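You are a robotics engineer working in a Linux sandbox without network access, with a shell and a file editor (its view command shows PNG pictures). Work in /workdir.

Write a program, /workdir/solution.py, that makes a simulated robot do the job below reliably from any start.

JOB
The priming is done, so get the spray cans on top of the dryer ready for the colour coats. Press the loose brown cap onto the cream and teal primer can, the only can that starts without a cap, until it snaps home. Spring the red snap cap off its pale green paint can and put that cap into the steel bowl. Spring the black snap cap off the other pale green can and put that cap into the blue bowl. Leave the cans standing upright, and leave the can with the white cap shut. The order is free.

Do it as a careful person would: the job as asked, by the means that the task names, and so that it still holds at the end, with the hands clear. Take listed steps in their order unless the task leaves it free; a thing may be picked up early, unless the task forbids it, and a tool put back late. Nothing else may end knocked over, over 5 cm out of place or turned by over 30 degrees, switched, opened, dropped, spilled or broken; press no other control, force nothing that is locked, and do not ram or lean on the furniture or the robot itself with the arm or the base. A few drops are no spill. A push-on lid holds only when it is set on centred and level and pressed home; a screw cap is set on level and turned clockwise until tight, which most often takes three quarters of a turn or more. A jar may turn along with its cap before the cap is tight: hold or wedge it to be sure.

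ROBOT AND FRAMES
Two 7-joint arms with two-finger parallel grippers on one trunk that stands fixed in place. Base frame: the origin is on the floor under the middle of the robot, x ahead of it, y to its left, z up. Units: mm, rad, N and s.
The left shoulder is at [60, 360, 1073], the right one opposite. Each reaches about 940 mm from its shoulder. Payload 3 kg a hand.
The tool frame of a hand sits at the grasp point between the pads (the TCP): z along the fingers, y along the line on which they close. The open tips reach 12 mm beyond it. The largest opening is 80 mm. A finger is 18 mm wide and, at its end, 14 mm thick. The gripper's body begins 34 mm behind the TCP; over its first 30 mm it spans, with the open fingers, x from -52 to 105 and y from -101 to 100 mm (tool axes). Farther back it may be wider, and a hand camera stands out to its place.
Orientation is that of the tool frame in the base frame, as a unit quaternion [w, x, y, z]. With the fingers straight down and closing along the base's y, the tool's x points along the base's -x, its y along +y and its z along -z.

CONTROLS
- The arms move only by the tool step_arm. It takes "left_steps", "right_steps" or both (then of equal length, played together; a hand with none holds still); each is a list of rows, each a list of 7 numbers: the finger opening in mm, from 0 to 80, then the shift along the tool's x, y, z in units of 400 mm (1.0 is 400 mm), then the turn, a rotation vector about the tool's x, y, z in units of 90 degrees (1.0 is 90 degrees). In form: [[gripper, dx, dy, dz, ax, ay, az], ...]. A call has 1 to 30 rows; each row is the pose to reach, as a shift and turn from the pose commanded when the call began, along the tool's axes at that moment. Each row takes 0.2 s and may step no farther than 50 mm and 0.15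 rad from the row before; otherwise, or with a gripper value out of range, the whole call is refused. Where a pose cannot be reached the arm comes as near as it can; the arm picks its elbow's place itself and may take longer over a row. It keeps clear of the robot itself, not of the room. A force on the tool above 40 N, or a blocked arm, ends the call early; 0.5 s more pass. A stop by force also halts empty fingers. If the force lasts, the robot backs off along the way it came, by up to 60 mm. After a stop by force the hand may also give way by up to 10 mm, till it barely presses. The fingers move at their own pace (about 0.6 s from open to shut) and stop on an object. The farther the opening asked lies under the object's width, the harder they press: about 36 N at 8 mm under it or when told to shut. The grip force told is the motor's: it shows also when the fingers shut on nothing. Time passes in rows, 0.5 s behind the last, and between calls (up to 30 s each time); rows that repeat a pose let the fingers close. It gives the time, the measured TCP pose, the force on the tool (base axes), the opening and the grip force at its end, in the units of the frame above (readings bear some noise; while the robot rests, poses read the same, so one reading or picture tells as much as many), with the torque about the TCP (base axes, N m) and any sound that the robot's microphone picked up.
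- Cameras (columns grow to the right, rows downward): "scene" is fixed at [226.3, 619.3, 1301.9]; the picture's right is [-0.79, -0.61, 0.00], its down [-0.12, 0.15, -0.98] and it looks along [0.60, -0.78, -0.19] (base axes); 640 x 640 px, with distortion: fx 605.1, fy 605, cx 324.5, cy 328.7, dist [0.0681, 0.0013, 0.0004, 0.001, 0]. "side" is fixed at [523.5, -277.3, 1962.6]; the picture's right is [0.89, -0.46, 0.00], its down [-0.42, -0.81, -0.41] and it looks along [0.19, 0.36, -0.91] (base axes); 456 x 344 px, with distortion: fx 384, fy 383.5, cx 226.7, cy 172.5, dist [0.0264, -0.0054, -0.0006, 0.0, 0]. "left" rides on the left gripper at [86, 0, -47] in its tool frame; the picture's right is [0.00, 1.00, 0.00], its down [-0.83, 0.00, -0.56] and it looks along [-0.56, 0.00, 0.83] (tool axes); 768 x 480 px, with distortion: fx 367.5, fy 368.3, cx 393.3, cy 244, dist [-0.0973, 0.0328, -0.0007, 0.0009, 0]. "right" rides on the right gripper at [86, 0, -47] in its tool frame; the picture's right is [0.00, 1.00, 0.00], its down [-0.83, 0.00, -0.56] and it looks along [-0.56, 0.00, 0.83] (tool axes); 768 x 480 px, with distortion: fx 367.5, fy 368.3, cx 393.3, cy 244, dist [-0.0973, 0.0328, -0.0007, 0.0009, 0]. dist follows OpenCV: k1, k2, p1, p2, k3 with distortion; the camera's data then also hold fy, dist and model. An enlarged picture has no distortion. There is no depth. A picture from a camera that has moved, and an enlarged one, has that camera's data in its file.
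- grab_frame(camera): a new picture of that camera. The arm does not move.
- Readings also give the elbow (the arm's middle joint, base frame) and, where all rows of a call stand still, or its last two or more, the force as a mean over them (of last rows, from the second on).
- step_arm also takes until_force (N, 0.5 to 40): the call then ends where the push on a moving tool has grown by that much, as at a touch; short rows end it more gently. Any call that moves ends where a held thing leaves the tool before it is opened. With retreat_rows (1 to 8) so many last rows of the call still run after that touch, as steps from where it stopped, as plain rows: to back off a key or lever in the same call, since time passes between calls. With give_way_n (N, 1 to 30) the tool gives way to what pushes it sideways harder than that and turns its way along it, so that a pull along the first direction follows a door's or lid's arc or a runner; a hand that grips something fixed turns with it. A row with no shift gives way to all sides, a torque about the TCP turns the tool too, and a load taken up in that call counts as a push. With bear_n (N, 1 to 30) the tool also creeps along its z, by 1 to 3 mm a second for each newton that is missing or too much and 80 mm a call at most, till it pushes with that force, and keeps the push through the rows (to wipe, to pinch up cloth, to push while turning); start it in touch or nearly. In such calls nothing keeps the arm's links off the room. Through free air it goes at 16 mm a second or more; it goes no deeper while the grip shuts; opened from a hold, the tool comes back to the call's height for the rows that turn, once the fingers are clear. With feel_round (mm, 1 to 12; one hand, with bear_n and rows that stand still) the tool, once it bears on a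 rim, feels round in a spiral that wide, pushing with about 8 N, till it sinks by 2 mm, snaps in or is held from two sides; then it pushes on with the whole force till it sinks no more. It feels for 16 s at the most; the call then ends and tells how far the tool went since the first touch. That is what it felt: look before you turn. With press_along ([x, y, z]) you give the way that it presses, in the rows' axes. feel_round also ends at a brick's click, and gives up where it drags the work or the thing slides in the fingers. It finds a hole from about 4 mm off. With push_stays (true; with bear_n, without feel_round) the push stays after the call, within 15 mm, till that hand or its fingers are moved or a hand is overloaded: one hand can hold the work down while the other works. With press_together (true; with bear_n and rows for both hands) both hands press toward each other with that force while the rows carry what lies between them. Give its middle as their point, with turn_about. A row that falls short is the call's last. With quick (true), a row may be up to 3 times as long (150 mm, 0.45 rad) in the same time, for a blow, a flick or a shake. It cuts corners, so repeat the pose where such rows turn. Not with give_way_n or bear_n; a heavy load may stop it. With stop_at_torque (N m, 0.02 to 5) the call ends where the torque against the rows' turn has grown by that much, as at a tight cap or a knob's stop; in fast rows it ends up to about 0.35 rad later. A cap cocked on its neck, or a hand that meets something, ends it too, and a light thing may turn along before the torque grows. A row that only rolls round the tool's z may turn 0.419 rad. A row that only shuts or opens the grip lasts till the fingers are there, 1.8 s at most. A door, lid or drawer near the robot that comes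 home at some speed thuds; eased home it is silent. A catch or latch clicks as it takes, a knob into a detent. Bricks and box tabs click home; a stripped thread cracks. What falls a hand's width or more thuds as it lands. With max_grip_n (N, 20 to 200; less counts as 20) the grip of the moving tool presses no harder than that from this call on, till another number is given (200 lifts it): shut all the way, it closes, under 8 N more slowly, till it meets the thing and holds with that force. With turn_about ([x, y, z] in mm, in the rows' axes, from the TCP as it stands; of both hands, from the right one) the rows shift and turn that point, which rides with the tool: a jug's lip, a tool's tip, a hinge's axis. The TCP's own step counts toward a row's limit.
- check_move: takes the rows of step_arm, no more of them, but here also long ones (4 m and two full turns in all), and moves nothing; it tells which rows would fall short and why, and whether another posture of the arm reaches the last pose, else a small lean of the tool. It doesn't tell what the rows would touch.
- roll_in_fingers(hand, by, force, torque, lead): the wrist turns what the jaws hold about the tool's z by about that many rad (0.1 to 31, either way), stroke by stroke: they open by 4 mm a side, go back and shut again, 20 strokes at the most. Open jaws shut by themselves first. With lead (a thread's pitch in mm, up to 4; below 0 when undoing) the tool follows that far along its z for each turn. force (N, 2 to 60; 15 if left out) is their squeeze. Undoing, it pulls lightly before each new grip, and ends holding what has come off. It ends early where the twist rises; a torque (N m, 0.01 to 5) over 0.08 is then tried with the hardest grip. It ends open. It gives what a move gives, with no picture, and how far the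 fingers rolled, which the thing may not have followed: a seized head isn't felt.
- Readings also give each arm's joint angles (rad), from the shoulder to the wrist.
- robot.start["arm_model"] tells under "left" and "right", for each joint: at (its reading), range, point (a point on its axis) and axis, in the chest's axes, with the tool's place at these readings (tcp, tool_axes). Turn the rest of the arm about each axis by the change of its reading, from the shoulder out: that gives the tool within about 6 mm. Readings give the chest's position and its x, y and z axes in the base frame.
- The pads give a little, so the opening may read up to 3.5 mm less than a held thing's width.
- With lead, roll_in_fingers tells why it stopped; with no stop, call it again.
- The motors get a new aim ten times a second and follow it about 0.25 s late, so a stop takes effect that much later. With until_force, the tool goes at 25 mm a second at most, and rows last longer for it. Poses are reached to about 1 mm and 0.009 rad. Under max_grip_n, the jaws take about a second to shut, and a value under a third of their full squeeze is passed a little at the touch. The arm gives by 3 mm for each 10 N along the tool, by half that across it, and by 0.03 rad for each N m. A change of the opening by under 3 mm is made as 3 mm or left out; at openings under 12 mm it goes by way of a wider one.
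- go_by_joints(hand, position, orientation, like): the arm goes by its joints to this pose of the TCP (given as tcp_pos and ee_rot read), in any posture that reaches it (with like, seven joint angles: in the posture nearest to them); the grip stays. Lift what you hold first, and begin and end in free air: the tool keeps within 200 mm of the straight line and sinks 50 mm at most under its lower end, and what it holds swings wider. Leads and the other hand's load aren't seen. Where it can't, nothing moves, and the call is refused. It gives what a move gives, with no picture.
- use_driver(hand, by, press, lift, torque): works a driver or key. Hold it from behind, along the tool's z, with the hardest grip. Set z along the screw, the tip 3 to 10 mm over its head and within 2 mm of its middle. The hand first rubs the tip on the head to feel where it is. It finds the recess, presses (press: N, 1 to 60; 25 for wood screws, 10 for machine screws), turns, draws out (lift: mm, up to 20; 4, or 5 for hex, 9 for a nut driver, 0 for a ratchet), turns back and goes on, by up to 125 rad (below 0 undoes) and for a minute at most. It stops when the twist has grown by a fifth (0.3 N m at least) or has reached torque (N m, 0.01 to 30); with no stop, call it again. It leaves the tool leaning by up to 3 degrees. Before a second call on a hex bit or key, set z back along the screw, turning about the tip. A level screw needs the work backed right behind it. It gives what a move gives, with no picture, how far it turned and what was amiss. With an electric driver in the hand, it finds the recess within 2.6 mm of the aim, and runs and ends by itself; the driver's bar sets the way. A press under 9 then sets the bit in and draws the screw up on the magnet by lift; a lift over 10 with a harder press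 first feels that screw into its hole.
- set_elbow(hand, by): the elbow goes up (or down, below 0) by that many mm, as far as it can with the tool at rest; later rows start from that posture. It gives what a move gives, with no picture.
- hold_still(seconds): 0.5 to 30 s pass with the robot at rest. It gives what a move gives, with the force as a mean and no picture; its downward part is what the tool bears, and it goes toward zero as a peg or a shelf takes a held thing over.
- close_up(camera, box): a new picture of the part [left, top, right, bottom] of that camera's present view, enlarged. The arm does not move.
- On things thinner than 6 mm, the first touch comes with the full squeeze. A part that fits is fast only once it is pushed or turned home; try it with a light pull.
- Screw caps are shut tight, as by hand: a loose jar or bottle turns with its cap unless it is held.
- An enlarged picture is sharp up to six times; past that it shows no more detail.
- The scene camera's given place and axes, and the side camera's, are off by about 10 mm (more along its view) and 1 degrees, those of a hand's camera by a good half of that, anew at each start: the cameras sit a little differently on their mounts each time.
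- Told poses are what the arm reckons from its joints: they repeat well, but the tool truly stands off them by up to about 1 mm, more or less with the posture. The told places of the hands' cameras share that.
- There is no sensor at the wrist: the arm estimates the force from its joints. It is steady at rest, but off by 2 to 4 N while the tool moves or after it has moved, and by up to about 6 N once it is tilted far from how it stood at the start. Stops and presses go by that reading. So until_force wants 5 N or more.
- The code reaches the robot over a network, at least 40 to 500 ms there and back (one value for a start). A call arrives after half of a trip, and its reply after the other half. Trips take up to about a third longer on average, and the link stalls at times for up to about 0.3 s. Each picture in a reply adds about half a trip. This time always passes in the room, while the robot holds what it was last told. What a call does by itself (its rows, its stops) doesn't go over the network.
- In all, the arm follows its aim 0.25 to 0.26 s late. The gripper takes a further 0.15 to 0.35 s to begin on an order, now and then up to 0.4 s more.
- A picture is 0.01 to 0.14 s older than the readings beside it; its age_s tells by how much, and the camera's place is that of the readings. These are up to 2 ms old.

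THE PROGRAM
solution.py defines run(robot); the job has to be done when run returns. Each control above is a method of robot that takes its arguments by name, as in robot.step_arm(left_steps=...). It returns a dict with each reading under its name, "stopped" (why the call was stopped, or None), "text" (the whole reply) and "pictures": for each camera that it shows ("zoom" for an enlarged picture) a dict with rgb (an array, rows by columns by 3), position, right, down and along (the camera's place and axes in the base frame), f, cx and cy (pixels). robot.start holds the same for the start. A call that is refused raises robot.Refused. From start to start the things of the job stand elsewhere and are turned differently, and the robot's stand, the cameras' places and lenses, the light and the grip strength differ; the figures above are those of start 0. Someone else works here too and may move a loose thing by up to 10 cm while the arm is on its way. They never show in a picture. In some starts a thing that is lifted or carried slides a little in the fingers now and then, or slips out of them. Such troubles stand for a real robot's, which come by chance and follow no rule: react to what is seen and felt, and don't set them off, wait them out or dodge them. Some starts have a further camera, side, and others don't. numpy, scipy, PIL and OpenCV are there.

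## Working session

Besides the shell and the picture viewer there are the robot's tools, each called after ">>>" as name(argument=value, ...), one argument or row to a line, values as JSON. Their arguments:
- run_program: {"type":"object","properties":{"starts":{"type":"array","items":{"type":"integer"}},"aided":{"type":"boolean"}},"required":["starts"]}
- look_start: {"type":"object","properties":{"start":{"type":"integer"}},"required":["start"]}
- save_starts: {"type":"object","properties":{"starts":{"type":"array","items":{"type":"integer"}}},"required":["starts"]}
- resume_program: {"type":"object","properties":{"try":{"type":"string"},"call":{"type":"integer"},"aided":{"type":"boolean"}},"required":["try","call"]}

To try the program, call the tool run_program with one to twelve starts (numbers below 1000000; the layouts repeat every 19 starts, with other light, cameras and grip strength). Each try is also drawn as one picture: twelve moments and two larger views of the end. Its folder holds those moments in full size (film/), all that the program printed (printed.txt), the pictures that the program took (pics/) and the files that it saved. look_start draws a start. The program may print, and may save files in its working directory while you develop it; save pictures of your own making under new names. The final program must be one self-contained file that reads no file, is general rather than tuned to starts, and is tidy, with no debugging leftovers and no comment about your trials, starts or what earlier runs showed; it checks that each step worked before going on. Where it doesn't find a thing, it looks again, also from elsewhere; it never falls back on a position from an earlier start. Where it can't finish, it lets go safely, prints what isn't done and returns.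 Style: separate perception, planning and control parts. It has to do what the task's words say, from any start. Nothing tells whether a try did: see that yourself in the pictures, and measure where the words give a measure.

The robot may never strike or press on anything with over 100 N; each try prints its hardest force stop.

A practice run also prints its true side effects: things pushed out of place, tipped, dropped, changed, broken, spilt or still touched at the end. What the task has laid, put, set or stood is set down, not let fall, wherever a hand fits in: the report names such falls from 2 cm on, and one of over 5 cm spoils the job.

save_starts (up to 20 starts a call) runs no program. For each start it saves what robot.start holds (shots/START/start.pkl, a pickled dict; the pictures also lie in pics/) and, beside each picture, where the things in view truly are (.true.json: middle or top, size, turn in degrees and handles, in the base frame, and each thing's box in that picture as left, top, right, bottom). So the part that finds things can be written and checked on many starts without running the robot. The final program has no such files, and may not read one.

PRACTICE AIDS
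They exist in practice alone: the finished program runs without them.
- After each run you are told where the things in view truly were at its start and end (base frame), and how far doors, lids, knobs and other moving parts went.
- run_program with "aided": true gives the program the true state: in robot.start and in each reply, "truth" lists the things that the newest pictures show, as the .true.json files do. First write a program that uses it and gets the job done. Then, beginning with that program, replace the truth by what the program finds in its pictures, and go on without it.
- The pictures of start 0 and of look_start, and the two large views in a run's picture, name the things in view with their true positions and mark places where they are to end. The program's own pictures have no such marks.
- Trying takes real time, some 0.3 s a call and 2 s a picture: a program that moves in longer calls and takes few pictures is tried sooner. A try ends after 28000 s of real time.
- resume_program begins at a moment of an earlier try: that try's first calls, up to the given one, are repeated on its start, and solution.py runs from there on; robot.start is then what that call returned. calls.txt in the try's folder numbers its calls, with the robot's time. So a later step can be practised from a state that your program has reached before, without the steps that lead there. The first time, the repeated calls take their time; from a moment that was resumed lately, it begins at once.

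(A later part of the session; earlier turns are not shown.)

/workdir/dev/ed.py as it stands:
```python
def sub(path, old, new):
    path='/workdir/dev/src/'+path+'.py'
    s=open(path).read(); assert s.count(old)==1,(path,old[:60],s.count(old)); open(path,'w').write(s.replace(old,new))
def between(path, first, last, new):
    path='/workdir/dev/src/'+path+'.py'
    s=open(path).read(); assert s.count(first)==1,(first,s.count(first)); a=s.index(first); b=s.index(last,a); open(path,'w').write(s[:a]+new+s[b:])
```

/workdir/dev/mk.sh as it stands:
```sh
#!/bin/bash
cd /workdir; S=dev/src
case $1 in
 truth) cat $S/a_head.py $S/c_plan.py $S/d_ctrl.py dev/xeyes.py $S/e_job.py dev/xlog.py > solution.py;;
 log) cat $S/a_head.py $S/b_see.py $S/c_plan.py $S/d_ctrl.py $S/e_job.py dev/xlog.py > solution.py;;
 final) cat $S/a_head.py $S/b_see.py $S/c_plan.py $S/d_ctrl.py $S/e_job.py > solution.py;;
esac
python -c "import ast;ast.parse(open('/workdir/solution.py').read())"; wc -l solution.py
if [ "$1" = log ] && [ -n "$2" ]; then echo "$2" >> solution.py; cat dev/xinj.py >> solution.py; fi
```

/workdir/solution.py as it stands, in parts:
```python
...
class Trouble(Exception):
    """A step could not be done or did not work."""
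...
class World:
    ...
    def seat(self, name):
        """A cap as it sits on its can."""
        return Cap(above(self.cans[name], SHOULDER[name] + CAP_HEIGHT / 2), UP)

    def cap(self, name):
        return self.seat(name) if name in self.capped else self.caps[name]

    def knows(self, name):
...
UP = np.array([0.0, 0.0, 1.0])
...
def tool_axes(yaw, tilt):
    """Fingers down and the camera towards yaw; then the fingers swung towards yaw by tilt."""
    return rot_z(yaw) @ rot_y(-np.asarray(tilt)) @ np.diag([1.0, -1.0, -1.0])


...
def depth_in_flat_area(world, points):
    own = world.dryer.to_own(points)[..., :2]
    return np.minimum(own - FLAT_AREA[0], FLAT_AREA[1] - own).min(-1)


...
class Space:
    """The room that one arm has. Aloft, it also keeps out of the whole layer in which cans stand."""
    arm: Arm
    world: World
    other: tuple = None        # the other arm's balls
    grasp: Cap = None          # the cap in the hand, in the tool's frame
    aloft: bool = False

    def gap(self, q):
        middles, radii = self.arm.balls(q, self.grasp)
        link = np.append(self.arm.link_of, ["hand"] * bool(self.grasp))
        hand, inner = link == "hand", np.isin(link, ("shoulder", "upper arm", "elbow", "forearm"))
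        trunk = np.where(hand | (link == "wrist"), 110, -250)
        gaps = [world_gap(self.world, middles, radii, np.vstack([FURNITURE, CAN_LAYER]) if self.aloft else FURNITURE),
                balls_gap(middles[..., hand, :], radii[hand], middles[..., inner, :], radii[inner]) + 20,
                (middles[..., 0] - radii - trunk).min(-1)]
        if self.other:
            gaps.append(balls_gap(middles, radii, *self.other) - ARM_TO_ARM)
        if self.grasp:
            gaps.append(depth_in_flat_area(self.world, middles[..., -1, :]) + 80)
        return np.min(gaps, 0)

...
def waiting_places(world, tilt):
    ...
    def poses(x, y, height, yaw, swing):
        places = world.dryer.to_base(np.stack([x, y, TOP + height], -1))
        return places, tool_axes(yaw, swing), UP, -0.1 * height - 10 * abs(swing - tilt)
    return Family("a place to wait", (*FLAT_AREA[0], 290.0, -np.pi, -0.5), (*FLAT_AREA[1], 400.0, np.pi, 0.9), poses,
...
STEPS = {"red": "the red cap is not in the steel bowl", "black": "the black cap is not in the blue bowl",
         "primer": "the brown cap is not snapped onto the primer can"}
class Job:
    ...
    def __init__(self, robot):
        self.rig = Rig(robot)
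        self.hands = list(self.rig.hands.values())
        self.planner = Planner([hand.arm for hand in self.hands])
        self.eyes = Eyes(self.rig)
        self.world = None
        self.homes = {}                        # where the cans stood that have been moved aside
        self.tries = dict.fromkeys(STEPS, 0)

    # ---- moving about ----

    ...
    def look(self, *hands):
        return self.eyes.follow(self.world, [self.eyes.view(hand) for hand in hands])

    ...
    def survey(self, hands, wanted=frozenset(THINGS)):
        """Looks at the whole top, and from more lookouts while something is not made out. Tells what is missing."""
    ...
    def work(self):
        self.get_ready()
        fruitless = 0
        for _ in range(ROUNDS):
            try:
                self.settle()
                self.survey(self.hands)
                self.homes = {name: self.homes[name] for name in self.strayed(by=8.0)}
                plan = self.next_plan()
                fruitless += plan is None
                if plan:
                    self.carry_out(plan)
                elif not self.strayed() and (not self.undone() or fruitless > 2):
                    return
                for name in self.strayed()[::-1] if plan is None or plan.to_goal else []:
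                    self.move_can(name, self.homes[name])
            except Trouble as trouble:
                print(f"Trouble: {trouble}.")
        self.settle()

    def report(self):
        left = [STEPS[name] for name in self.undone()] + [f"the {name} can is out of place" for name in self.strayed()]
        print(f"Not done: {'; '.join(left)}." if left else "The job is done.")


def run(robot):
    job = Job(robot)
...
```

>>> run_program(
  starts=[85,86,90,91,93],
  aided=true,
)

```text
start 85: the program ran to its end; ended at 450 s after 266 calls; force stops 0; side effects: none; picture: runs/019_start85/film.png
truly, at the start (base frame, mm): primer can middle [634.0, 127.0, 1007.0], turned -36.0 degrees; red paint can middle [631.0, -261.0, 1023.0], turned -136.0 degrees; red paint can cap middle [631.0, -261.0, 1116.0], turned -136.0 degrees; dog food bowl middle [830.0, -143.0, 935.0], turned -138.0 degrees; black paint can middle [636.0, 10.0, 1007.0], turned 152.0 degrees; black paint can cap middle [636.0, 10.0, 1084.0], turned 152.0 degrees; dog water bowl middle [896.0, 103.0, 938.0], turned -88.0 degrees; primer can cap middle [610.0, 260.0, 934.0], turned 0.0 degrees; fabric rinse bottle cap middle [585.0, 570.0, 1146.0], turned -48.0 degrees; white pressing cloth middle [736.0, 448.0, 995.0], its own corners [[705.0, 289.0, 937.0], [802.0, 439.0, 970.0], [815.0, 594.0, 971.0], [594.0, 516.0, 971.0]], 51% lying open; fabric rinse bottle middle [585.0, 570.0, 1069.0], turned -48.0 degrees; seal conditioner can cap middle [940.0, 250.0, 1091.0], turned 0.0 degrees
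truly, at the end (base frame, mm): primer can middle [633.0, 127.0, 1007.0], turned -36.0 degrees; red paint can middle [631.0, -261.0, 1023.0], turned -136.0 degrees; red paint can cap middle [830.0, -144.0, 938.0], turned -55.0 degrees; dog food bowl middle [830.0, -143.0, 935.0], turned -138.0 degrees; black paint can middle [635.0, 9.0, 1007.0], turned 153.0 degrees; black paint can cap middle [888.0, 103.0, 938.0], turned -109.0 degrees; dog water bowl middle [896.0, 103.0, 938.0], turned -88.0 degrees
truly, parts that move: dryer door turns from 0 (shut) to 130 (open) degrees: 0 at the start, 0 to 0 on the way, 0 at the end; dryer heat dial turns from 0 (shut) to 100 (open) degrees: 50 at the start, 50 to 50 on the way, 50 at the end; dryer start button slides from 0 (shut) to 4 (open) mm: -0 at the start, -0 to -0 on the way, -0 at the end; dryer timer turns from 0 (shut) to 150 (open) degrees: 0 at the start, 0 to 0 on the way, 0 at the end; washer start button slides from 0 (shut) to 4 (open) mm: -0 at the start, -0 to -0 on the way, -0 at the end; washer power button slides from 0 (shut) to 4 (open) mm: -0 at the start, -0 to -0 on the way, -0 at the end
  carry_out 66 red right -0.43 m14
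  carry_out 184 black left -0.46 m13
   INJ drop black [ 635.     9.3 1161.3]
Trouble: the black can's cap slipped out of the left hand.
  carry_out 273 black left -0.44 m13
  carry_out 389 primer left 0.25 m29
The job is done.
cpu 70

start 86: the program ran to its end; ended at 591 s after 329 calls; force stops 0; side effects: none; picture: runs/019_start86/film.png
truly, at the start (base frame, mm): primer can middle [700.0, 179.0, 1007.0], turned 24.0 degrees; red paint can middle [504.0, -229.0, 1023.0], turned -176.0 degrees; red paint can cap middle [504.0, -229.0, 1116.0], turned -176.0 degrees; dog food bowl middle [705.0, -221.0, 935.0], turned 147.0 degrees; black paint can middle [537.0, 85.0, 1007.0], turned -130.0 degrees; black paint can cap middle [537.0, 85.0, 1084.0], turned -130.0 degrees; dog water bowl middle [881.0, 53.0, 938.0], turned 176.0 degrees; fabric rinse bottle cap middle [485.0, 520.0, 1146.0], turned -48.0 degrees; stain spray trigger middle [601.0, 550.0, 1150.0], turned to -0.0 degrees (shut 0.0, open 20.0); primer can cap middle [510.0, 210.0, 934.0], turned 0.0 degrees; white pressing cloth middle [636.0, 398.0, 995.0], its own corners [[605.0, 239.0, 937.0], [702.0, 389.0, 970.0], [715.0, 544.0, 971.0], [494.0, 466.0, 971.0]], 51% lying open; stain spray middle [590.0, 520.0, 1083.0], turned -110.0 degrees; bleach jug middle [759.0, 379.0, 1090.0], turned -55.0 degrees; fabric rinse bottle middle [485.0, 520.0, 1069.0], turned -48.0 degrees; seal conditioner can cap middle [840.0, 200.0, 1091.0], turned 0.0 degrees; laundry detergent jug cap middle [550.0, 650.0, 1239.0], turned -48.0 degrees
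truly, at the end (base frame, mm): primer can middle [702.0, 178.0, 1007.0], turned 24.0 degrees; red paint can middle [504.0, -228.0, 1023.0], turned -176.0 degrees; red paint can cap middle [705.0, -221.0, 938.0], turned -74.0 degrees; dog food bowl middle [705.0, -221.0, 935.0], turned 147.0 degrees; black paint can middle [538.0, 86.0, 1007.0], turned -128.0 degrees; black paint can cap middle [863.0, 42.0, 938.0], turned 92.0 degrees; dog water bowl middle [881.0, 53.0, 938.0], turned 176.0 degrees; fabric rinse bottle cap middle [485.0, 520.0, 1146.0], turned -48.0 degrees
truly, parts that move: stain spray trigger turns from 0 (shut) to 20 (open) degrees: -0 at the start, -0 to -0 on the way, -0 at the end; dryer door turns from 0 (shut) to 130 (open) degrees: 0 at the start, 0 to 0 on the way, 0 at the end; dryer heat dial turns from 0 (shut) to 100 (open) degrees: 50 at the start, 50 to 50 on the way, 50 at the end; dryer start button slides from 0 (shut) to 4 (open) mm: -0 at the start, -0 to -0 on the way, -0 at the end; dryer timer turns from 0 (shut) to 150 (open) degrees: 0 at the start, 0 to 0 on the way, 0 at the end; washer start button slides from 0 (shut) to 4 (open) mm: -0 at the start, -0 to -0 on the way, -0 at the end; washer power button slides from 0 (shut) to 4 (open) mm: -0 at the start, -0 to -0 on the way, -0 at the end
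  carry_out 94 red right 0.22 m25
  carry_out 222 black right -0.64 m6
  carry_out 345 primer left -0.15 m28
   INJ drop primer [ 509.6  210.6 1217.5]
    208 left ['heard: thud']
Trouble: the primer can's cap slipped out of the left hand.
  carry_out 391 primer left 0.25 m27
    231 left ['heard: thud', 'stopped in row 5 (left hand): the held thing left the tool; the commanded pose is now the ']
Trouble: the primer can's cap slipped out of the left hand.
  carry_out 433 primer left 2.34 m14 ASIDE
  carry_out 516 primer left 1.48 m24
The job is done.
cpu 88

start 90: the program ran to its end; ended at 374 s after 236 calls; force stops 0; side effects: none; picture: runs/019_start90/film.png
truly, at the start (base frame, mm): primer can middle [776.0, 234.0, 1007.0], turned -72.0 degrees; red paint can middle [579.0, -10.0, 1023.0], turned -37.0 degrees; red paint can cap middle [579.0, -10.0, 1116.0], turned -37.0 degrees; dog food bowl middle [761.0, -156.0, 935.0], turned -57.0 degrees; black paint can middle [587.0, 135.0, 1007.0], turned 136.0 degrees; black paint can cap middle [587.0, 135.0, 1084.0], turned 136.0 degrees; dog water bowl middle [743.0, 76.0, 938.0], turned -3.0 degrees; fabric rinse bottle cap middle [535.0, 570.0, 1146.0], turned -48.0 degrees; stain spray trigger middle [651.0, 600.0, 1150.0], turned to -0.0 degrees (shut 0.0, open 20.0); primer can cap middle [560.0, 260.0, 934.0], turned 0.0 degrees; fabric rinse bottle middle [535.0, 570.0, 1069.0], turned -48.0 degrees; stain spray middle [640.0, 570.0, 1083.0], turned -110.0 degrees; white pressing cloth middle [686.0, 448.0, 995.0], its own corners [[655.0, 289.0, 937.0], [752.0, 439.0, 970.0], [765.0, 594.0, 971.0], [544.0, 516.0, 971.0]], 51% lying open; bleach jug middle [809.0, 429.0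, 1090.0], turned -55.0 degrees; seal conditioner can cap middle [890.0, 250.0, 1091.0], turned 0.0 degrees; laundry detergent jug middle [605.0, 694.0, 1114.0], turned -48.0 degrees
truly, at the end (base frame, mm): primer can middle [776.0, 234.0, 1007.0], turned -72.0 degrees; red paint can middle [578.0, -9.0, 1023.0], turned -38.0 degrees; red paint can cap middle [761.0, -156.0, 938.0], turned 32.0 degrees; dog food bowl middle [761.0, -156.0, 935.0], turned -57.0 degrees; black paint can middle [587.0, 134.0, 1007.0], turned 136.0 degrees; black paint can cap middle [743.0, 76.0, 938.0], turned 167.0 degrees; dog water bowl middle [743.0, 76.0, 938.0], turned -3.0 degrees
truly, parts that move: stain spray trigger turns from 0 (shut) to 20 (open) degrees: -0 at the start, -0 to -0 on the way, -0 at the end; dryer door turns from 0 (shut) to 130 (open) degrees: 0 at the start, 0 to 0 on the way, 0 at the end; dryer heat dial turns from 0 (shut) to 100 (open) degrees: 50 at the start, 50 to 50 on the way, 50 at the end; dryer start button slides from 0 (shut) to 4 (open) mm: -0 at the start, -0 to -0 on the way, -0 at the end; dryer timer turns from 0 (shut) to 150 (open) degrees: 0 at the start, 0 to 0 on the way, 0 at the end; washer start button slides from 0 (shut) to 4 (open) mm: -0 at the start, -0 to -0 on the way, -0 at the end; washer power button slides from 0 (shut) to 4 (open) mm: -0 at the start, -0 to -0 on the way, -0 at the end
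  carry_out 70 red right 0.16 m25
  carry_out 173 black left 0.12 m23
  carry_out 269 primer left 0.26 m27
   INJ drop primer [ 561.   259.3 1234.7]
    182 left ['heard: thud']
Trouble: the primer can's cap slipped out of the left hand.
  carry_out 311 primer left 0.25 m28
The job is done.
cpu 60

start 91: the program ran to its end; ended at 522 s after 269 calls; force stops 0; side effects: none; picture: runs/019_start91/film.png
truly, at the start (base frame, mm): primer can middle [897.0, 192.0, 1007.0], turned -28.0 degrees; red paint can middle [669.0, -262.0, 1023.0], turned -97.0 degrees; red paint can cap middle [669.0, -262.0, 1116.0], turned -97.0 degrees; dog food bowl middle [853.0, -220.0, 935.0], turned 175.0 degrees; black paint can middle [636.0, 34.0, 1007.0], turned -12.0 degrees; black paint can cap middle [636.0, 34.0, 1084.0], turned -12.0 degrees; dog water bowl middle [814.0, -6.0, 938.0], turned -93.0 degrees; primer can cap middle [660.0, 210.0, 934.0], turned 0.0 degrees; fabric rinse bottle cap middle [635.0, 520.0, 1146.0], turned -48.0 degrees
truly, at the end (base frame, mm): primer can middle [897.0, 192.0, 1007.0], turned -28.0 degrees; red paint can middle [668.0, -262.0, 1023.0], turned -97.0 degrees; red paint can cap middle [853.0, -221.0, 938.0], turned -116.0 degrees; dog food bowl middle [854.0, -220.0, 935.0], turned 175.0 degrees; black paint can middle [635.0, 34.0, 1007.0], turned -12.0 degrees; black paint can cap middle [810.0, -14.0, 938.0], turned -18.0 degrees; dog water bowl middle [814.0, -6.0, 938.0], turned -92.0 degrees
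truly, parts that move: dryer door turns from 0 (shut) to 130 (open) degrees: 0 at the start, 0 to 0 on the way, 0 at the end; dryer heat dial turns from 0 (shut) to 100 (open) degrees: 50 at the start, 50 to 50 on the way, 50 at the end; dryer start button slides from 0 (shut) to 4 (open) mm: -0 at the start, -0 to -0 on the way, -0 at the end; dryer timer turns from 0 (shut) to 150 (open) degrees: 0 at the start, 0 to 0 on the way, 0 at the end; washer start button slides from 0 (shut) to 4 (open) mm: -0 at the start, -0 to -0 on the way, -0 at the end; stain spray trigger turns from 0 (shut) to 20 (open) degrees: -0 at the start, -0 to -0 on the way, -0 at the end; washer power button slides from 0 (shut) to 4 (open) mm: -0 at the start, -0 to -0 on the way, -0 at the end
  carry_out 79 red right 0.34 m21
   INJ drop red [ 669.3 -261.5 1192.8]
Trouble: the red can's cap slipped out of the right hand.
  carry_out 193 red right 0.36 m22
    150 SLID red [15.3 -0.2 -2.1] 0.17
  carry_out 329 black right -0.28 m18
  carry_out 443 primer left 0.74 m27
The job is done.
cpu 70

start 93: the program ran to its end; ended at 624 s after 368 calls; force stops 0; side effects: black paint/cap on the floor; picture: runs/019_start93/film.png
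truly, at the start (base frame, mm): primer can middle [772.0, 131.0, 1007.0], turned 14.0 degrees; red paint can middle [624.0, -316.0, 1023.0], turned 104.0 degrees; red paint can cap middle [624.0, -316.0, 1116.0], turned 104.0 degrees; dog food bowl middle [816.0, -289.0, 935.0], turned -59.0 degrees; black paint can middle [561.0, 11.0, 1007.0], turned -127.0 degrees; black paint can cap middle [561.0, 11.0, 1084.0], turned -127.0 degrees; dog water bowl middle [862.0, -17.0, 938.0], turned -174.0 degrees; fabric rinse bottle cap middle [535.0, 470.0, 1146.0], turned -48.0 degrees; stain spray trigger middle [651.0, 500.0, 1150.0], turned to -0.0 degrees (shut 0.0, open 20.0); primer can cap middle [560.0, 160.0, 934.0], turned 0.0 degrees; fabric rinse bottle middle [535.0, 470.0, 1069.0], turned -48.0 degrees
truly, at the end (base frame, mm): primer can middle [772.0, 131.0, 1007.0], turned 14.0 degrees; red paint can middle [623.0, -318.0, 1023.0], turned 102.0 degrees; red paint can cap middle [816.0, -289.0, 938.0], turned 76.0 degrees; dog food bowl middle [816.0, -289.0, 935.0], turned -59.0 degrees; black paint can middle [561.0, 10.0, 1007.0], turned -127.0 degrees; black paint can cap middle [134.0, 349.0, 37.0], turned -31.0 degrees; dog water bowl middle [862.0, -17.0, 938.0], turned -174.0 degrees
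truly, parts that move: stain spray trigger turns from 0 (shut) to 20 (open) degrees: -0 at the start, -0 to -0 on the way, -0 at the end; dryer door turns from 0 (shut) to 130 (open) degrees: 0 at the start, 0 to 0 on the way, 0 at the end; dryer start button slides from 0 (shut) to 4 (open) mm: -0 at the start, -0 to -0 on the way, -0 at the end; dryer heat dial turns from 0 (shut) to 100 (open) degrees: 50 at the start, 50 to 50 on the way, 50 at the end; dryer timer turns from 0 (shut) to 150 (open) degrees: 0 at the start, 0 to 0 on the way, 0 at the end; washer start button slides from 0 (shut) to 4 (open) mm: -0 at the start, -0 to -0 on the way, -0 at the end; washer power button slides from 0 (shut) to 4 (open) mm: -0 at the start, -0 to -0 on the way, -0 at the end
  carry_out 71 red right 0.19 m24
  carry_out 188 black right 0.46 m15
   INJ drop black [ 510.3   -2.1 1251.5]
    143 right ['heard: thud, thud, thud']
Trouble: the black can's cap slipped out of the right hand.
    158 take_stock misses {('cap', 'black')}
  carry_out 334 primer left 0.28 m29
Not done: the black cap is not in the blue bowl.
cpu 126
```

```bash
cd /workdir && sed -e 's/  *\[(.primer can.*//' runs/019_start86/log.txt | awk '$1>=228 && $1<=233 || $1>=262 && $1<=266 ||$1>=300 && $1<=319' | cut -c1-120; grep -o "grab_frame left.*primer can cap', [^)]*)" runs/019_start86/log.txt | sed 's/.*primer can cap//' | uniq | tail -12 | tr '\n' ' '; python - <<'EOF'
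from PIL import Image
im=Image.open('/workdir/runs/019_start86/film.png'); w,h=im.size
im.crop((0,400,w,h)).resize((w*3//4,(h-400)*3//4)).save('/tmp/f.png')
EOF
```

```text
228 411.3 step_arm left [509.7, 209.3, 946.8] F [-1.6, -0.1, 2.1] w 79.8 0.1   
229 413.6 step_arm left [509.7, 209.3, 946.8] F [-1.6, -0.1, 1.8] w 60.8 37.5   
230 416.4 step_arm left [510.6, 209.5, 1011.2] F [-1.0, 0.0, 0.1] w 60.8 38.2   
231 418.0 step_arm left [515.3, 212.8, 1078.1] F [0.0, -0.5, 0.1] w 51.0 0.0  ['heard: thud', 'stopped in row 5 (left ha
233 422.2 step_arm left [515.3, 212.6, 1078.4] F [0.1, -0.7, 0.3] w 79.4 0.0   
262 476.0 grab_frame left [491.1, -12.9, 1209.0] F [-0.9, 0.5, 0.8] w 63.7 36.2
264 477.5 grab_frame right [273.1, -306.1, 1419.0] F [-0.5, -1.4, 1.6] w 80.0 0.1
265 481.9 step_arm left [554.3, -71.1, 1021.3] F [-0.1, 0.5, 1.8] w 63.7 36.2   
300 550.2 go_by_joints left [577.6, 80.8, 1276.4] F [-1.0, -0.3, 0.8] w 59.5 38.2   
301 551.8 go_by_joints left [619.3, 142.2, 1228.4] F [-0.7, -1.7, 1.5] w 59.5 38.2   
302 553.4 go_by_joints left [646.7, 187.1, 1219.0] F [0.6, -0.9, 0.6] w 59.5 38.1   
303 555.0 go_by_joints left [661.1, 200.2, 1247.0] F [-1.1, -0.1, 1.3] w 59.5 38.2   
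305 556.2 grab_frame left [661.8, 200.6, 1247.1] F [-1.2, 0.0, 1.4] w 59.5 38.1
307 557.7 grab_frame right [273.1, -306.1, 1419.0] F [1.0, -2.1, 1.1] w 80.0 0.1
308 560.8 step_arm left [700.8, 173.3, 1154.9] F [1.2, -0.9, 1.9] w 59.5 38.3   
310 562.0 grab_frame left [700.7, 173.3, 1155.0] F [1.3, -0.8, 1.9] w 59.5 37.8
311 563.5 step_arm left [701.1, 172.9, 1153.9] F [1.7, -0.7, 2.3] w 59.5 38.1   
312 566.5 step_arm left [701.4, 172.8, 1097.0] F [-0.2, -2.6, 1.0] w 59.5 37.0   
313 567.6 step_arm left [701.3, 172.7, 1093.8] F [-0.3, -2.2, 0.7] w 59.5 38.5   
314 569.0 step_arm left [701.5, 172.8, 1090.9] F [1.1, -2.1, 1.2] w 59.5 38.3   
315 570.2 step_arm left [700.6, 173.0, 1090.4] F [2.3, -1.0, 5.9] w 59.5 37.5   
316 571.5 step_arm left [701.4, 172.9, 1090.0] F [3.1, -1.6, 11.0] w 59.5 38.6   
317 572.6 step_arm left [701.1, 172.9, 1088.9] F [2.9, -0.8, 16.4] w 59.5 37.3  ['heard: snap'] 
318 573.9 step_arm left [701.2, 173.2, 1088.9] F [1.6, -0.8, -1.4] w 59.5 38.2   
319 575.9 step_arm left [700.7, 172.4, 1090.0] F [0.7, -0.5, 1.1] w 79.6 0.0   
', [510.0, 210.0, 934.0], 0) ', [509.0, 209.0, 934.0], 0) ', [476.0, -15.0, 1208.0], 82) ', [539.0, -74.0, 1021.0], 82) ', [542.0, -80.0, 941.0], 88) ', [662.0, 207.0, 1243.0], 0) ', [701.0, 180.0, 1151.0], 0) 
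```

View /tmp/f.png

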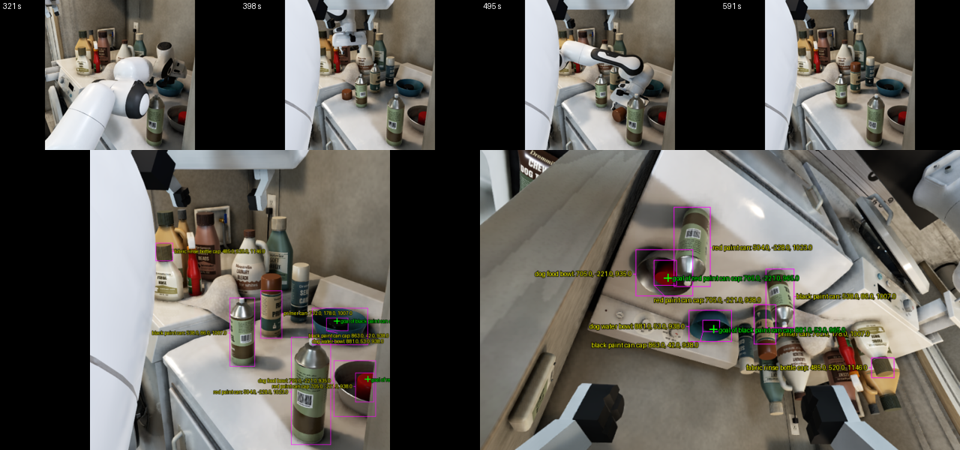

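```bash
cd /workdir && python - <<'EOF'
import sys; sys.path.insert(0,'/workdir/dev')
from ed import *
P='c_plan'
sub(P,'''        if self.grasp:
            gaps.append(depth_in_flat_area(self.world, middles[..., -1, :]) + 80)''','''        if self.grasp and self.aloft:
            gaps.append(depth_in_flat_area(self.world, middles[..., -1, :]) + 20)''')
sub(P,'''    """The room that one arm has. Aloft, it also keeps out of the whole layer in which cans stand."""''','''    """The room that one arm has. Aloft, it also keeps out of the whole layer in which cans stand,
    and keeps a carried cap well over the top."""''')
sub(P,'''        return places, tool_axes(yaw, swing), UP, -0.1 * height - 10 * abs(swing - tilt)''','''        inside = np.minimum(depth_in_flat_area(world, places), 90)
        return places, tool_axes(yaw, swing), UP, 0.15 * inside - 0.1 * height - 10 * abs(swing - tilt)''')
sub('a_head','''        return self.seat(name) if name in self.capped else self.caps[name]
''','''        if name not in self.capped and name not in self.caps:
            raise Trouble(f"the {name} can's cap is not in sight")
        return self.seat(name) if name in self.capped else self.caps[name]
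''')
J='e_job'
sub(J,'''        self.tries = dict.fromkeys(STEPS, 0)
''','''        self.tries = dict.fromkeys(STEPS, 0)
        self.unseen = set()                    # the things that the last survey did not make out
''')
sub(J,'''                self.survey(self.hands)
''','''                self.unseen = self.survey(self.hands)
''')
sub(J,'''else "The job is done.")
''','''else "The job is done.")
        for kind, name in sorted(self.unseen):
            print(f"The {name} {kind} was not made out at the last look.")
''')
EOF
dev/mk.sh final; awk 'length>120{print FILENAME": "FNR": "length}' dev/src/*.py; python -m pyflakes solution.py 2>&1 | head; python - <<'EOF'
import re,ast
s=open('/workdir/solution.py').read(); t=ast.parse(s)
names=[n.name for n in ast.walk(t) if isinstance(n,(ast.FunctionDef,ast.ClassDef))]+[x.id for n in ast.walk(t) if isinstance(n,ast.Assign) for g in n.targets for x in ast.walk(g) if isinstance(x,ast.Name)]+[x.attr for n in ast.walk(t) if isinstance(n,ast.Assign) for g in n.targets for x in ast.walk(g) if isinstance(x,ast.Attribute)]+[a.arg for n in ast.walk(t) if isinstance(n,ast.FunctionDef) for a in n.args.args]
print([n for n in set(names) if len(re.findall(r'\b'+n+r'\b',s))<2])
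EOF
sed -n 1,40p dev/po.py | cut -c1-220
```

```text
1955 solution.py
dev/src/b_see.py: 222: 121
dev/src/b_see.py: 421: 124
dev/src/c_plan.py: 539: 122
dev/src/e_job.py: 312: 121
python3.13: No module named pyflakes
['run']
import sys,time; sys.path.insert(0,'/workdir/dev')
from data import *
from cam import OFF
from functools import cache,cached_property
for f in ('a_head','b_see','c_plan','d_ctrl'): exec(compile(open(f'/workdir/dev/src/{f}.py').read(),f,'exec'))
np.set_printoptions(precision=1,suppress=True,linewidth=200)
I=np.eye(3); M=pickle.load(open('/workdir/dev/mounts.pkl','rb'))
TN={'primer':'primer can','red':'red paint can','black':'black paint can','steel':'dog food bowl','blue':'dog water bowl'}
def num(d): return int(d.split('start')[-1])
class FakeRobot:
    class Refused(Exception): pass
    def __init__(s,i): s.start=pickle.load(open(f'/workdir/shots/{i}/start.pkl','rb'))
    def grab_frame(s,camera): return {'text':'','pictures':{camera:{**s.shot['picture'],'rgb':rgb(s.shot)}}}
    def hold_still(s,seconds): return {**s.shot['reply'],'text':''}
def setshot(rig,s,believed=True):
    r=dict(s['reply']); h=s['cam']; p=s['picture']
    A=np.column_stack([p[k] for k in ('right','down','along')])@np.array([[0,1,0],[-np.cos(.594),0,-np.sin(.594)],[-np.sin(.594),0,np.cos(.594)]])
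    st=rig.robot.start; q=st['pictures'][h]; A0=Rotation.from_quat(np.roll(st[h+'_ee_rot'],-1)).as_matrix()
    A=np.column_stack([p[k] for k in ('right','down','along')])@np.column_stack([q[k] for k in ('right','down','along')]).T@A0
    r[h+'_tcp_pos']=p['position']-A@((q['position']-np.array(st[h+'_tcp_pos']))@A0); r[h+'_ee_rot']=np.roll(Rotation.from_matrix(A).as_quat(),1)
    s['reply']=rig.reply=r; rig.robot.shot=s
    for n,hand in rig.hands.items():
        hand.cap_name,g=s['grasp'][n]; hand.grasp=g and Cap(*g); hand.opening=SHUT if r[n+'_gripper_width']<75 else OPEN
    return rig.hands[h]
def overlay(v,bodies,z=1,box=None,gam=0.8):
    im=(255*(v.picture['rgb'][:,:,::-1]/255.)**gam).astype(np.uint8); x0,y0=0,0
    if box: x0,y0,x1,y1=box; im=im[y0:y1,x0:x1]
    im=cv2.resize(im,None,fx=z,fy=z,interpolation=cv2.INTER_CUBIC)
    for b in bodies:
        p,_=b.shape.outline((v.eye-b.place)@b.axes)
        for u in v.project(b.placed(p)):
            u=(u-[x0,y0]+0.5)*z-0.5
            if abs(u).max()<5000: cv2.circle(im,tuple(np.round(u*16).astype(int).tolist()),18,(255,0,255),-1,cv2.LINE_AA,4)
    return im
def tile(ims,cols,f='/tmp/a.png'):
    while len(ims)%cols: ims.append(ims[0]*0)
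    cv2.imwrite(f,np.vstack([np.hstack(ims[i:i+cols]) for i in range(0,len(ims),cols)]))
def truepos(s,key):
    kind,n=key
    if n=='white': t=s['known'].get('seal conditioner can')
```

>>> save_starts(
  starts=[200,201,202,203,204,205,206,207,208,209,210,211,212,213,214,215,216,217,218,219],
)

```text
shots/200: start.pkl, pics/000_scene.true.json, pics/000_right.true.json, pics/000_left.true.json, pics/000_side.true.json
shots/201: start.pkl, pics/000_scene.true.json, pics/000_right.true.json, pics/000_left.true.json, pics/000_side.true.json
shots/202: start.pkl, pics/000_scene.true.json, pics/000_right.true.json, pics/000_left.true.json, pics/000_side.true.json
shots/203: start.pkl, pics/000_scene.true.json, pics/000_right.true.json, pics/000_left.true.json, pics/000_side.true.json
shots/204: start.pkl, pics/000_scene.true.json, pics/000_right.true.json, pics/000_left.true.json, pics/000_side.true.json
shots/205: start.pkl, pics/000_scene.true.json, pics/000_right.true.json, pics/000_left.true.json, pics/000_side.true.json
shots/206: start.pkl, pics/000_scene.true.json, pics/000_right.true.json, pics/000_left.true.json, pics/000_side.true.json
shots/207: start.pkl, pics/000_scene.true.json, pics/000_right.true.json, pics/000_left.true.json, pics/000_side.true.json
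shots/208: start.pkl, pics/000_scene.true.json, pics/000_right.true.json, pics/000_left.true.json, pics/000_side.true.json
shots/209: start.pkl, pics/000_scene.true.json, pics/000_right.true.json, pics/000_left.true.json, pics/000_side.true.json
shots/210: start.pkl, pics/000_scene.true.json, pics/000_right.true.json, pics/000_left.true.json, pics/000_side.true.json
shots/211: start.pkl, pics/000_scene.true.json, pics/000_right.true.json, pics/000_left.true.json, pics/000_side.true.json
shots/212: start.pkl, pics/000_scene.true.json, pics/000_right.true.json, pics/000_left.true.json, pics/000_side.true.json
shots/213: start.pkl, pics/000_scene.true.json, pics/000_right.true.json, pics/000_left.true.json, pics/000_side.true.json
shots/214: start.pkl, pics/000_scene.true.json, pics/000_right.true.json, pics/000_left.true.json, pics/000_side.true.json
shots/215: start.pkl, pics/000_scene.true.json, pics/000_right.true.json, pics/000_left.true.json, pics/000_side.true.json
shots/216: start.pkl, pics/000_scene.true.json, pics/000_right.true.json, pics/000_left.true.json, pics/000_side.true.json
shots/217: start.pkl, pics/000_scene.true.json, pics/000_right.true.json, pics/000_left.true.json, pics/000_side.true.json
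shots/218: start.pkl, pics/000_scene.true.json, pics/000_right.true.json, pics/000_left.true.json, pics/000_side.true.json
shots/219: start.pkl, pics/000_scene.true.json, pics/000_right.true.json, pics/000_left.true.json, pics/000_side.true.json
```

```bash
cd /workdir && ls dev dev/src && wc -l dev/src/*.py && awk 'length>120 {print FILENAME": "FNR}' dev/src/*.py && cat dev/po.py dev/cam.py dev/mk.sh
```

```text
dev:
b1.py
cam.py
data.py
draw.py
ed.py
feas.py
kin.py
m_left.png
m_right.png
m_scene.png
m_side.png
mk.sh
mont.py
mounts.pkl
mp.py
o.png
off.py
po.py
pv.py
res.py
sim.py
src
src_bak1
src_v0
summ.py
t1.py
tplan.py
xeyes.py
xinj.py
xjob.py
xlib.py
xlog.py
xmini.py

dev/src:
a_head.py
b_see.py
c_plan.py
d_ctrl.py
e_job.py
  183 dev/src/a_head.py
  586 dev/src/b_see.py
  702 dev/src/c_plan.py
  131 dev/src/d_ctrl.py
  353 dev/src/e_job.py
 1955 total
dev/src/b_see.py: 222
dev/src/b_see.py: 421
dev/src/c_plan.py: 539
dev/src/e_job.py: 312
import sys,time; sys.path.insert(0,'/workdir/dev')
from data import *
from cam import OFF
from functools import cache,cached_property
for f in ('a_head','b_see','c_plan','d_ctrl'): exec(compile(open(f'/workdir/dev/src/{f}.py').read(),f,'exec'))
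np.set_printoptions(precision=1,suppress=True,linewidth=200)
I=np.eye(3); M=pickle.load(open('/workdir/dev/mounts.pkl','rb'))
TN={'primer':'primer can','red':'red paint can','black':'black paint can','steel':'dog food bowl','blue':'dog water bowl'}
def num(d): return int(d.split('start')[-1])
class FakeRobot:
    class Refused(Exception): pass
    def __init__(s,i): s.start=pickle.load(open(f'/workdir/shots/{i}/start.pkl','rb'))
    def grab_frame(s,camera): return {'text':'','pictures':{camera:{**s.shot['picture'],'rgb':rgb(s.shot)}}}
    def hold_still(s,seconds): return {**s.shot['reply'],'text':''}
def setshot(rig,s,believed=True):
    r=dict(s['reply']); h=s['cam']; p=s['picture']
    A=np.column_stack([p[k] for k in ('right','down','along')])@np.array([[0,1,0],[-np.cos(.594),0,-np.sin(.594)],[-np.sin(.594),0,np.cos(.594)]])
    st=rig.robot.start; q=st['pictures'][h]; A0=Rotation.from_quat(np.roll(st[h+'_ee_rot'],-1)).as_matrix()
    A=np.column_stack([p[k] for k in ('right','down','along')])@np.column_stack([q[k] for k in ('right','down','along')]).T@A0
    r[h+'_tcp_pos']=p['position']-A@((q['position']-np.array(st[h+'_tcp_pos']))@A0); r[h+'_ee_rot']=np.roll(Rotation.from_matrix(A).as_quat(),1)
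    s['reply']=rig.reply=r; rig.robot.shot=s
    for n,hand in rig.hands.items():
        hand.cap_name,g=s['grasp'][n]; hand.grasp=g and Cap(*g); hand.opening=SHUT if r[n+'_gripper_width']<75 else OPEN
    return rig.hands[h]
def overlay(v,bodies,z=1,box=None,gam=0.8):
    im=(255*(v.picture['rgb'][:,:,::-1]/255.)**gam).astype(np.uint8); x0,y0=0,0
    if box: x0,y0,x1,y1=box; im=im[y0:y1,x0:x1]
    im=cv2.resize(im,None,fx=z,fy=z,interpolation=cv2.INTER_CUBIC)
    for b in bodies:
        p,_=b.shape.outline((v.eye-b.place)@b.axes)
        for u in v.project(b.placed(p)):
            u=(u-[x0,y0]+0.5)*z-0.5
            if abs(u).max()<5000: cv2.circle(im,tuple(np.round(u*16).astype(int).tolist()),18,(255,0,255),-1,cv2.LINE_AA,4)
    return im
def tile(ims,cols,f='/tmp/a.png'):
    while len(ims)%cols: ims.append(ims[0]*0)
    cv2.imwrite(f,np.vstack([np.hstack(ims[i:i+cols]) for i in range(0,len(ims),cols)]))
def truepos(s,key):
    kind,n=key
    if n=='white': t=s['known'].get('seal conditioner can')
    else: t=s['known'].get(TN[n]+(' cap' if kind=='cap' else ''))
    if t is None: return np.array([*(np.array(OFF[num(s['file'].split('/pics')[0])%19])+((990,200) if n=='white' else (660,210))),934.])
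    return np.array(t['centre'],float)
def begin(d):
    i=num(d); r=FakeRobot(i); rig=Rig(r); E=Eyes(rig)
    r.hold_still=lambda seconds:{**r.start}; r.grab_frame=lambda camera:r.start
    V=[E.view(h) for h in rig.hands.values()]
    W=World(E.find_dryer(V)); del r.hold_still,r.grab_frame
    S=shots(d); V=[E.view(setshot(rig,s)) for s in S[:8]]
    return rig,E,W,S,V
CAL={}
for f in ('/tmp/cal0.pkl','/tmp/cal1.pkl'):
    if os.path.exists(f): CAL.update(pickle.load(open(f,'rb')))
def trueworld(s,d):
    W=World(Dryer(np.array(OFF[num(d)%19],float)+[500,-370],0.),capped={'white'})
    for n in SHOULDER: W.cans[n]=truepos(s,('can',n))[:2]
    for n in BOWL_HEIGHT: W.bowls[n]=truepos(s,('bowl',n))[:2]
    for n in CAP_COLOUR:
        c=truepos(s,('cap',n))
        if any(g[0]==n for g in s['grasp'].values()): continue
        if norm(c-W.seat(n).middle)<6: W.capped.add(n)
        else: W.caps[n]=Cap(c,UP)
    return W
def trueeyes(d):
    rig=Rig(FakeRobot(num(d))); E=Eyes(rig)
    for h,c in E.cameras.items(): c.mount=M[d][h].copy(); c.white=CAL[d][0][h][1]
    return rig,E,shots(d)
import numpy as np,cv2,pickle,json,glob
def proj(p,P):
    P=np.asarray(P,float)-np.asarray(p['position'])
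    z=P@np.asarray(p['along']); x=(P@np.asarray(p['right']))/z; y=(P@np.asarray(p['down']))/z
    k1,k2,p1,p2,k3=p.get('dist',[0]*5); r2=x*x+y*y; k=1+k1*r2+k2*r2*r2+k3*r2**3
    xd=x*k+2*p1*x*y+p2*(r2+2*x*x); yd=y*k+p1*(r2+2*y*y)+2*p2*x*y
    u=p['f']*xd+p['cx']; v=p.get('fy',p['f'])*yd+p['cy']
    bad=(z<=0)|(r2>3)
    return np.stack([np.where(bad,-1e4,u),np.where(bad,-1e4,v)],-1)
def ray(p,uv):
    K=np.array([[p['f'],0,p['cx']],[0,p.get('fy',p['f']),p['cy']],[0,0,1]])
    n=cv2.undistortPoints(np.array(uv,float).reshape(-1,1,2),K,np.array(p.get('dist',[0]*5),float)).reshape(-1,2)
    d=n[:,:1]*np.array(p['right'])+n[:,1:]*np.array(p['down'])+np.array(p['along'])
    return d/np.linalg.norm(d,axis=1,keepdims=True)
def onplane(p,uv,ax,val):
    d=ray(p,uv); o=np.array(p['position']); return o+d*((val-o[ax])/d[:,ax])[:,None]
def load(i): return pickle.load(open(f'/workdir/shots/{i}/start.pkl','rb'))
def truth(i):
    th={}
    for f in glob.glob(f'/workdir/shots/{i}/pics/*.true.json'):
        for t in json.load(open(f))['things']: th[t['name']]=t
    return th
def ortho(p,ax,val,ar,br,s=1.0,off=(0,0,0),grid=True):
    a=np.arange(ar[0],ar[1],s*np.sign(ar[1]-ar[0])); b=np.arange(br[0],br[1],s*np.sign(br[1]-br[0]))
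    A,B=np.meshgrid(a,b,indexing='ij'); V=np.full_like(A,val)
    P={2:(A,B,V),1:(B,V,A),0:(V,B,A)}[ax]
    uv=proj(p,np.stack(P,-1)+np.array(off)).astype(np.float32)
    im=cv2.remap(np.ascontiguousarray(p['rgb'][:,:,::-1]),uv[...,0],uv[...,1],cv2.INTER_LINEAR)
    if grid:
        for i,v in enumerate(a):
            if abs(v/100-round(v/100))*100<s/2-1e-6: im[i,::4]=(0,255,255); cv2.putText(im,str(int(round(v))),(0,i),0,0.4,(0,255,0))
        for i,v in enumerate(b):
            if abs(v/100-round(v/100))*100<s/2-1e-6: im[::4,i]=(0,255,255); cv2.putText(im,str(int(round(v))),(i,12),0,0.4,(0,255,0))
    return im
OFF={0:(0,0),1:(-150,0),2:(-150,-100),3:(0,0),4:(-50,50),5:(-50,0),6:(-100,0),7:(0,50),8:(-100,0),9:(-50,50),10:(-150,0),11:(0,-50),12:(-50,0),13:(-150,0),14:(-100,50),15:(0,0),16:(0,-50),17:(-100,-50),18:(0,50)}
#!/bin/bash
cd /workdir; S=dev/src
case $1 in
 truth) cat $S/a_head.py $S/c_plan.py $S/d_ctrl.py dev/xeyes.py $S/e_job.py dev/xlog.py > solution.py;;
 log) cat $S/a_head.py $S/b_see.py $S/c_plan.py $S/d_ctrl.py $S/e_job.py dev/xlog.py > solution.py;;
 final) cat $S/a_head.py $S/b_see.py $S/c_plan.py $S/d_ctrl.py $S/e_job.py > solution.py;;
esac
python -c "import ast;ast.parse(open('/workdir/solution.py').read())"; wc -l solution.py
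if [ "$1" = log ] && [ -n "$2" ]; then echo "$2" >> solution.py; cat dev/xinj.py >> solution.py; fi
```

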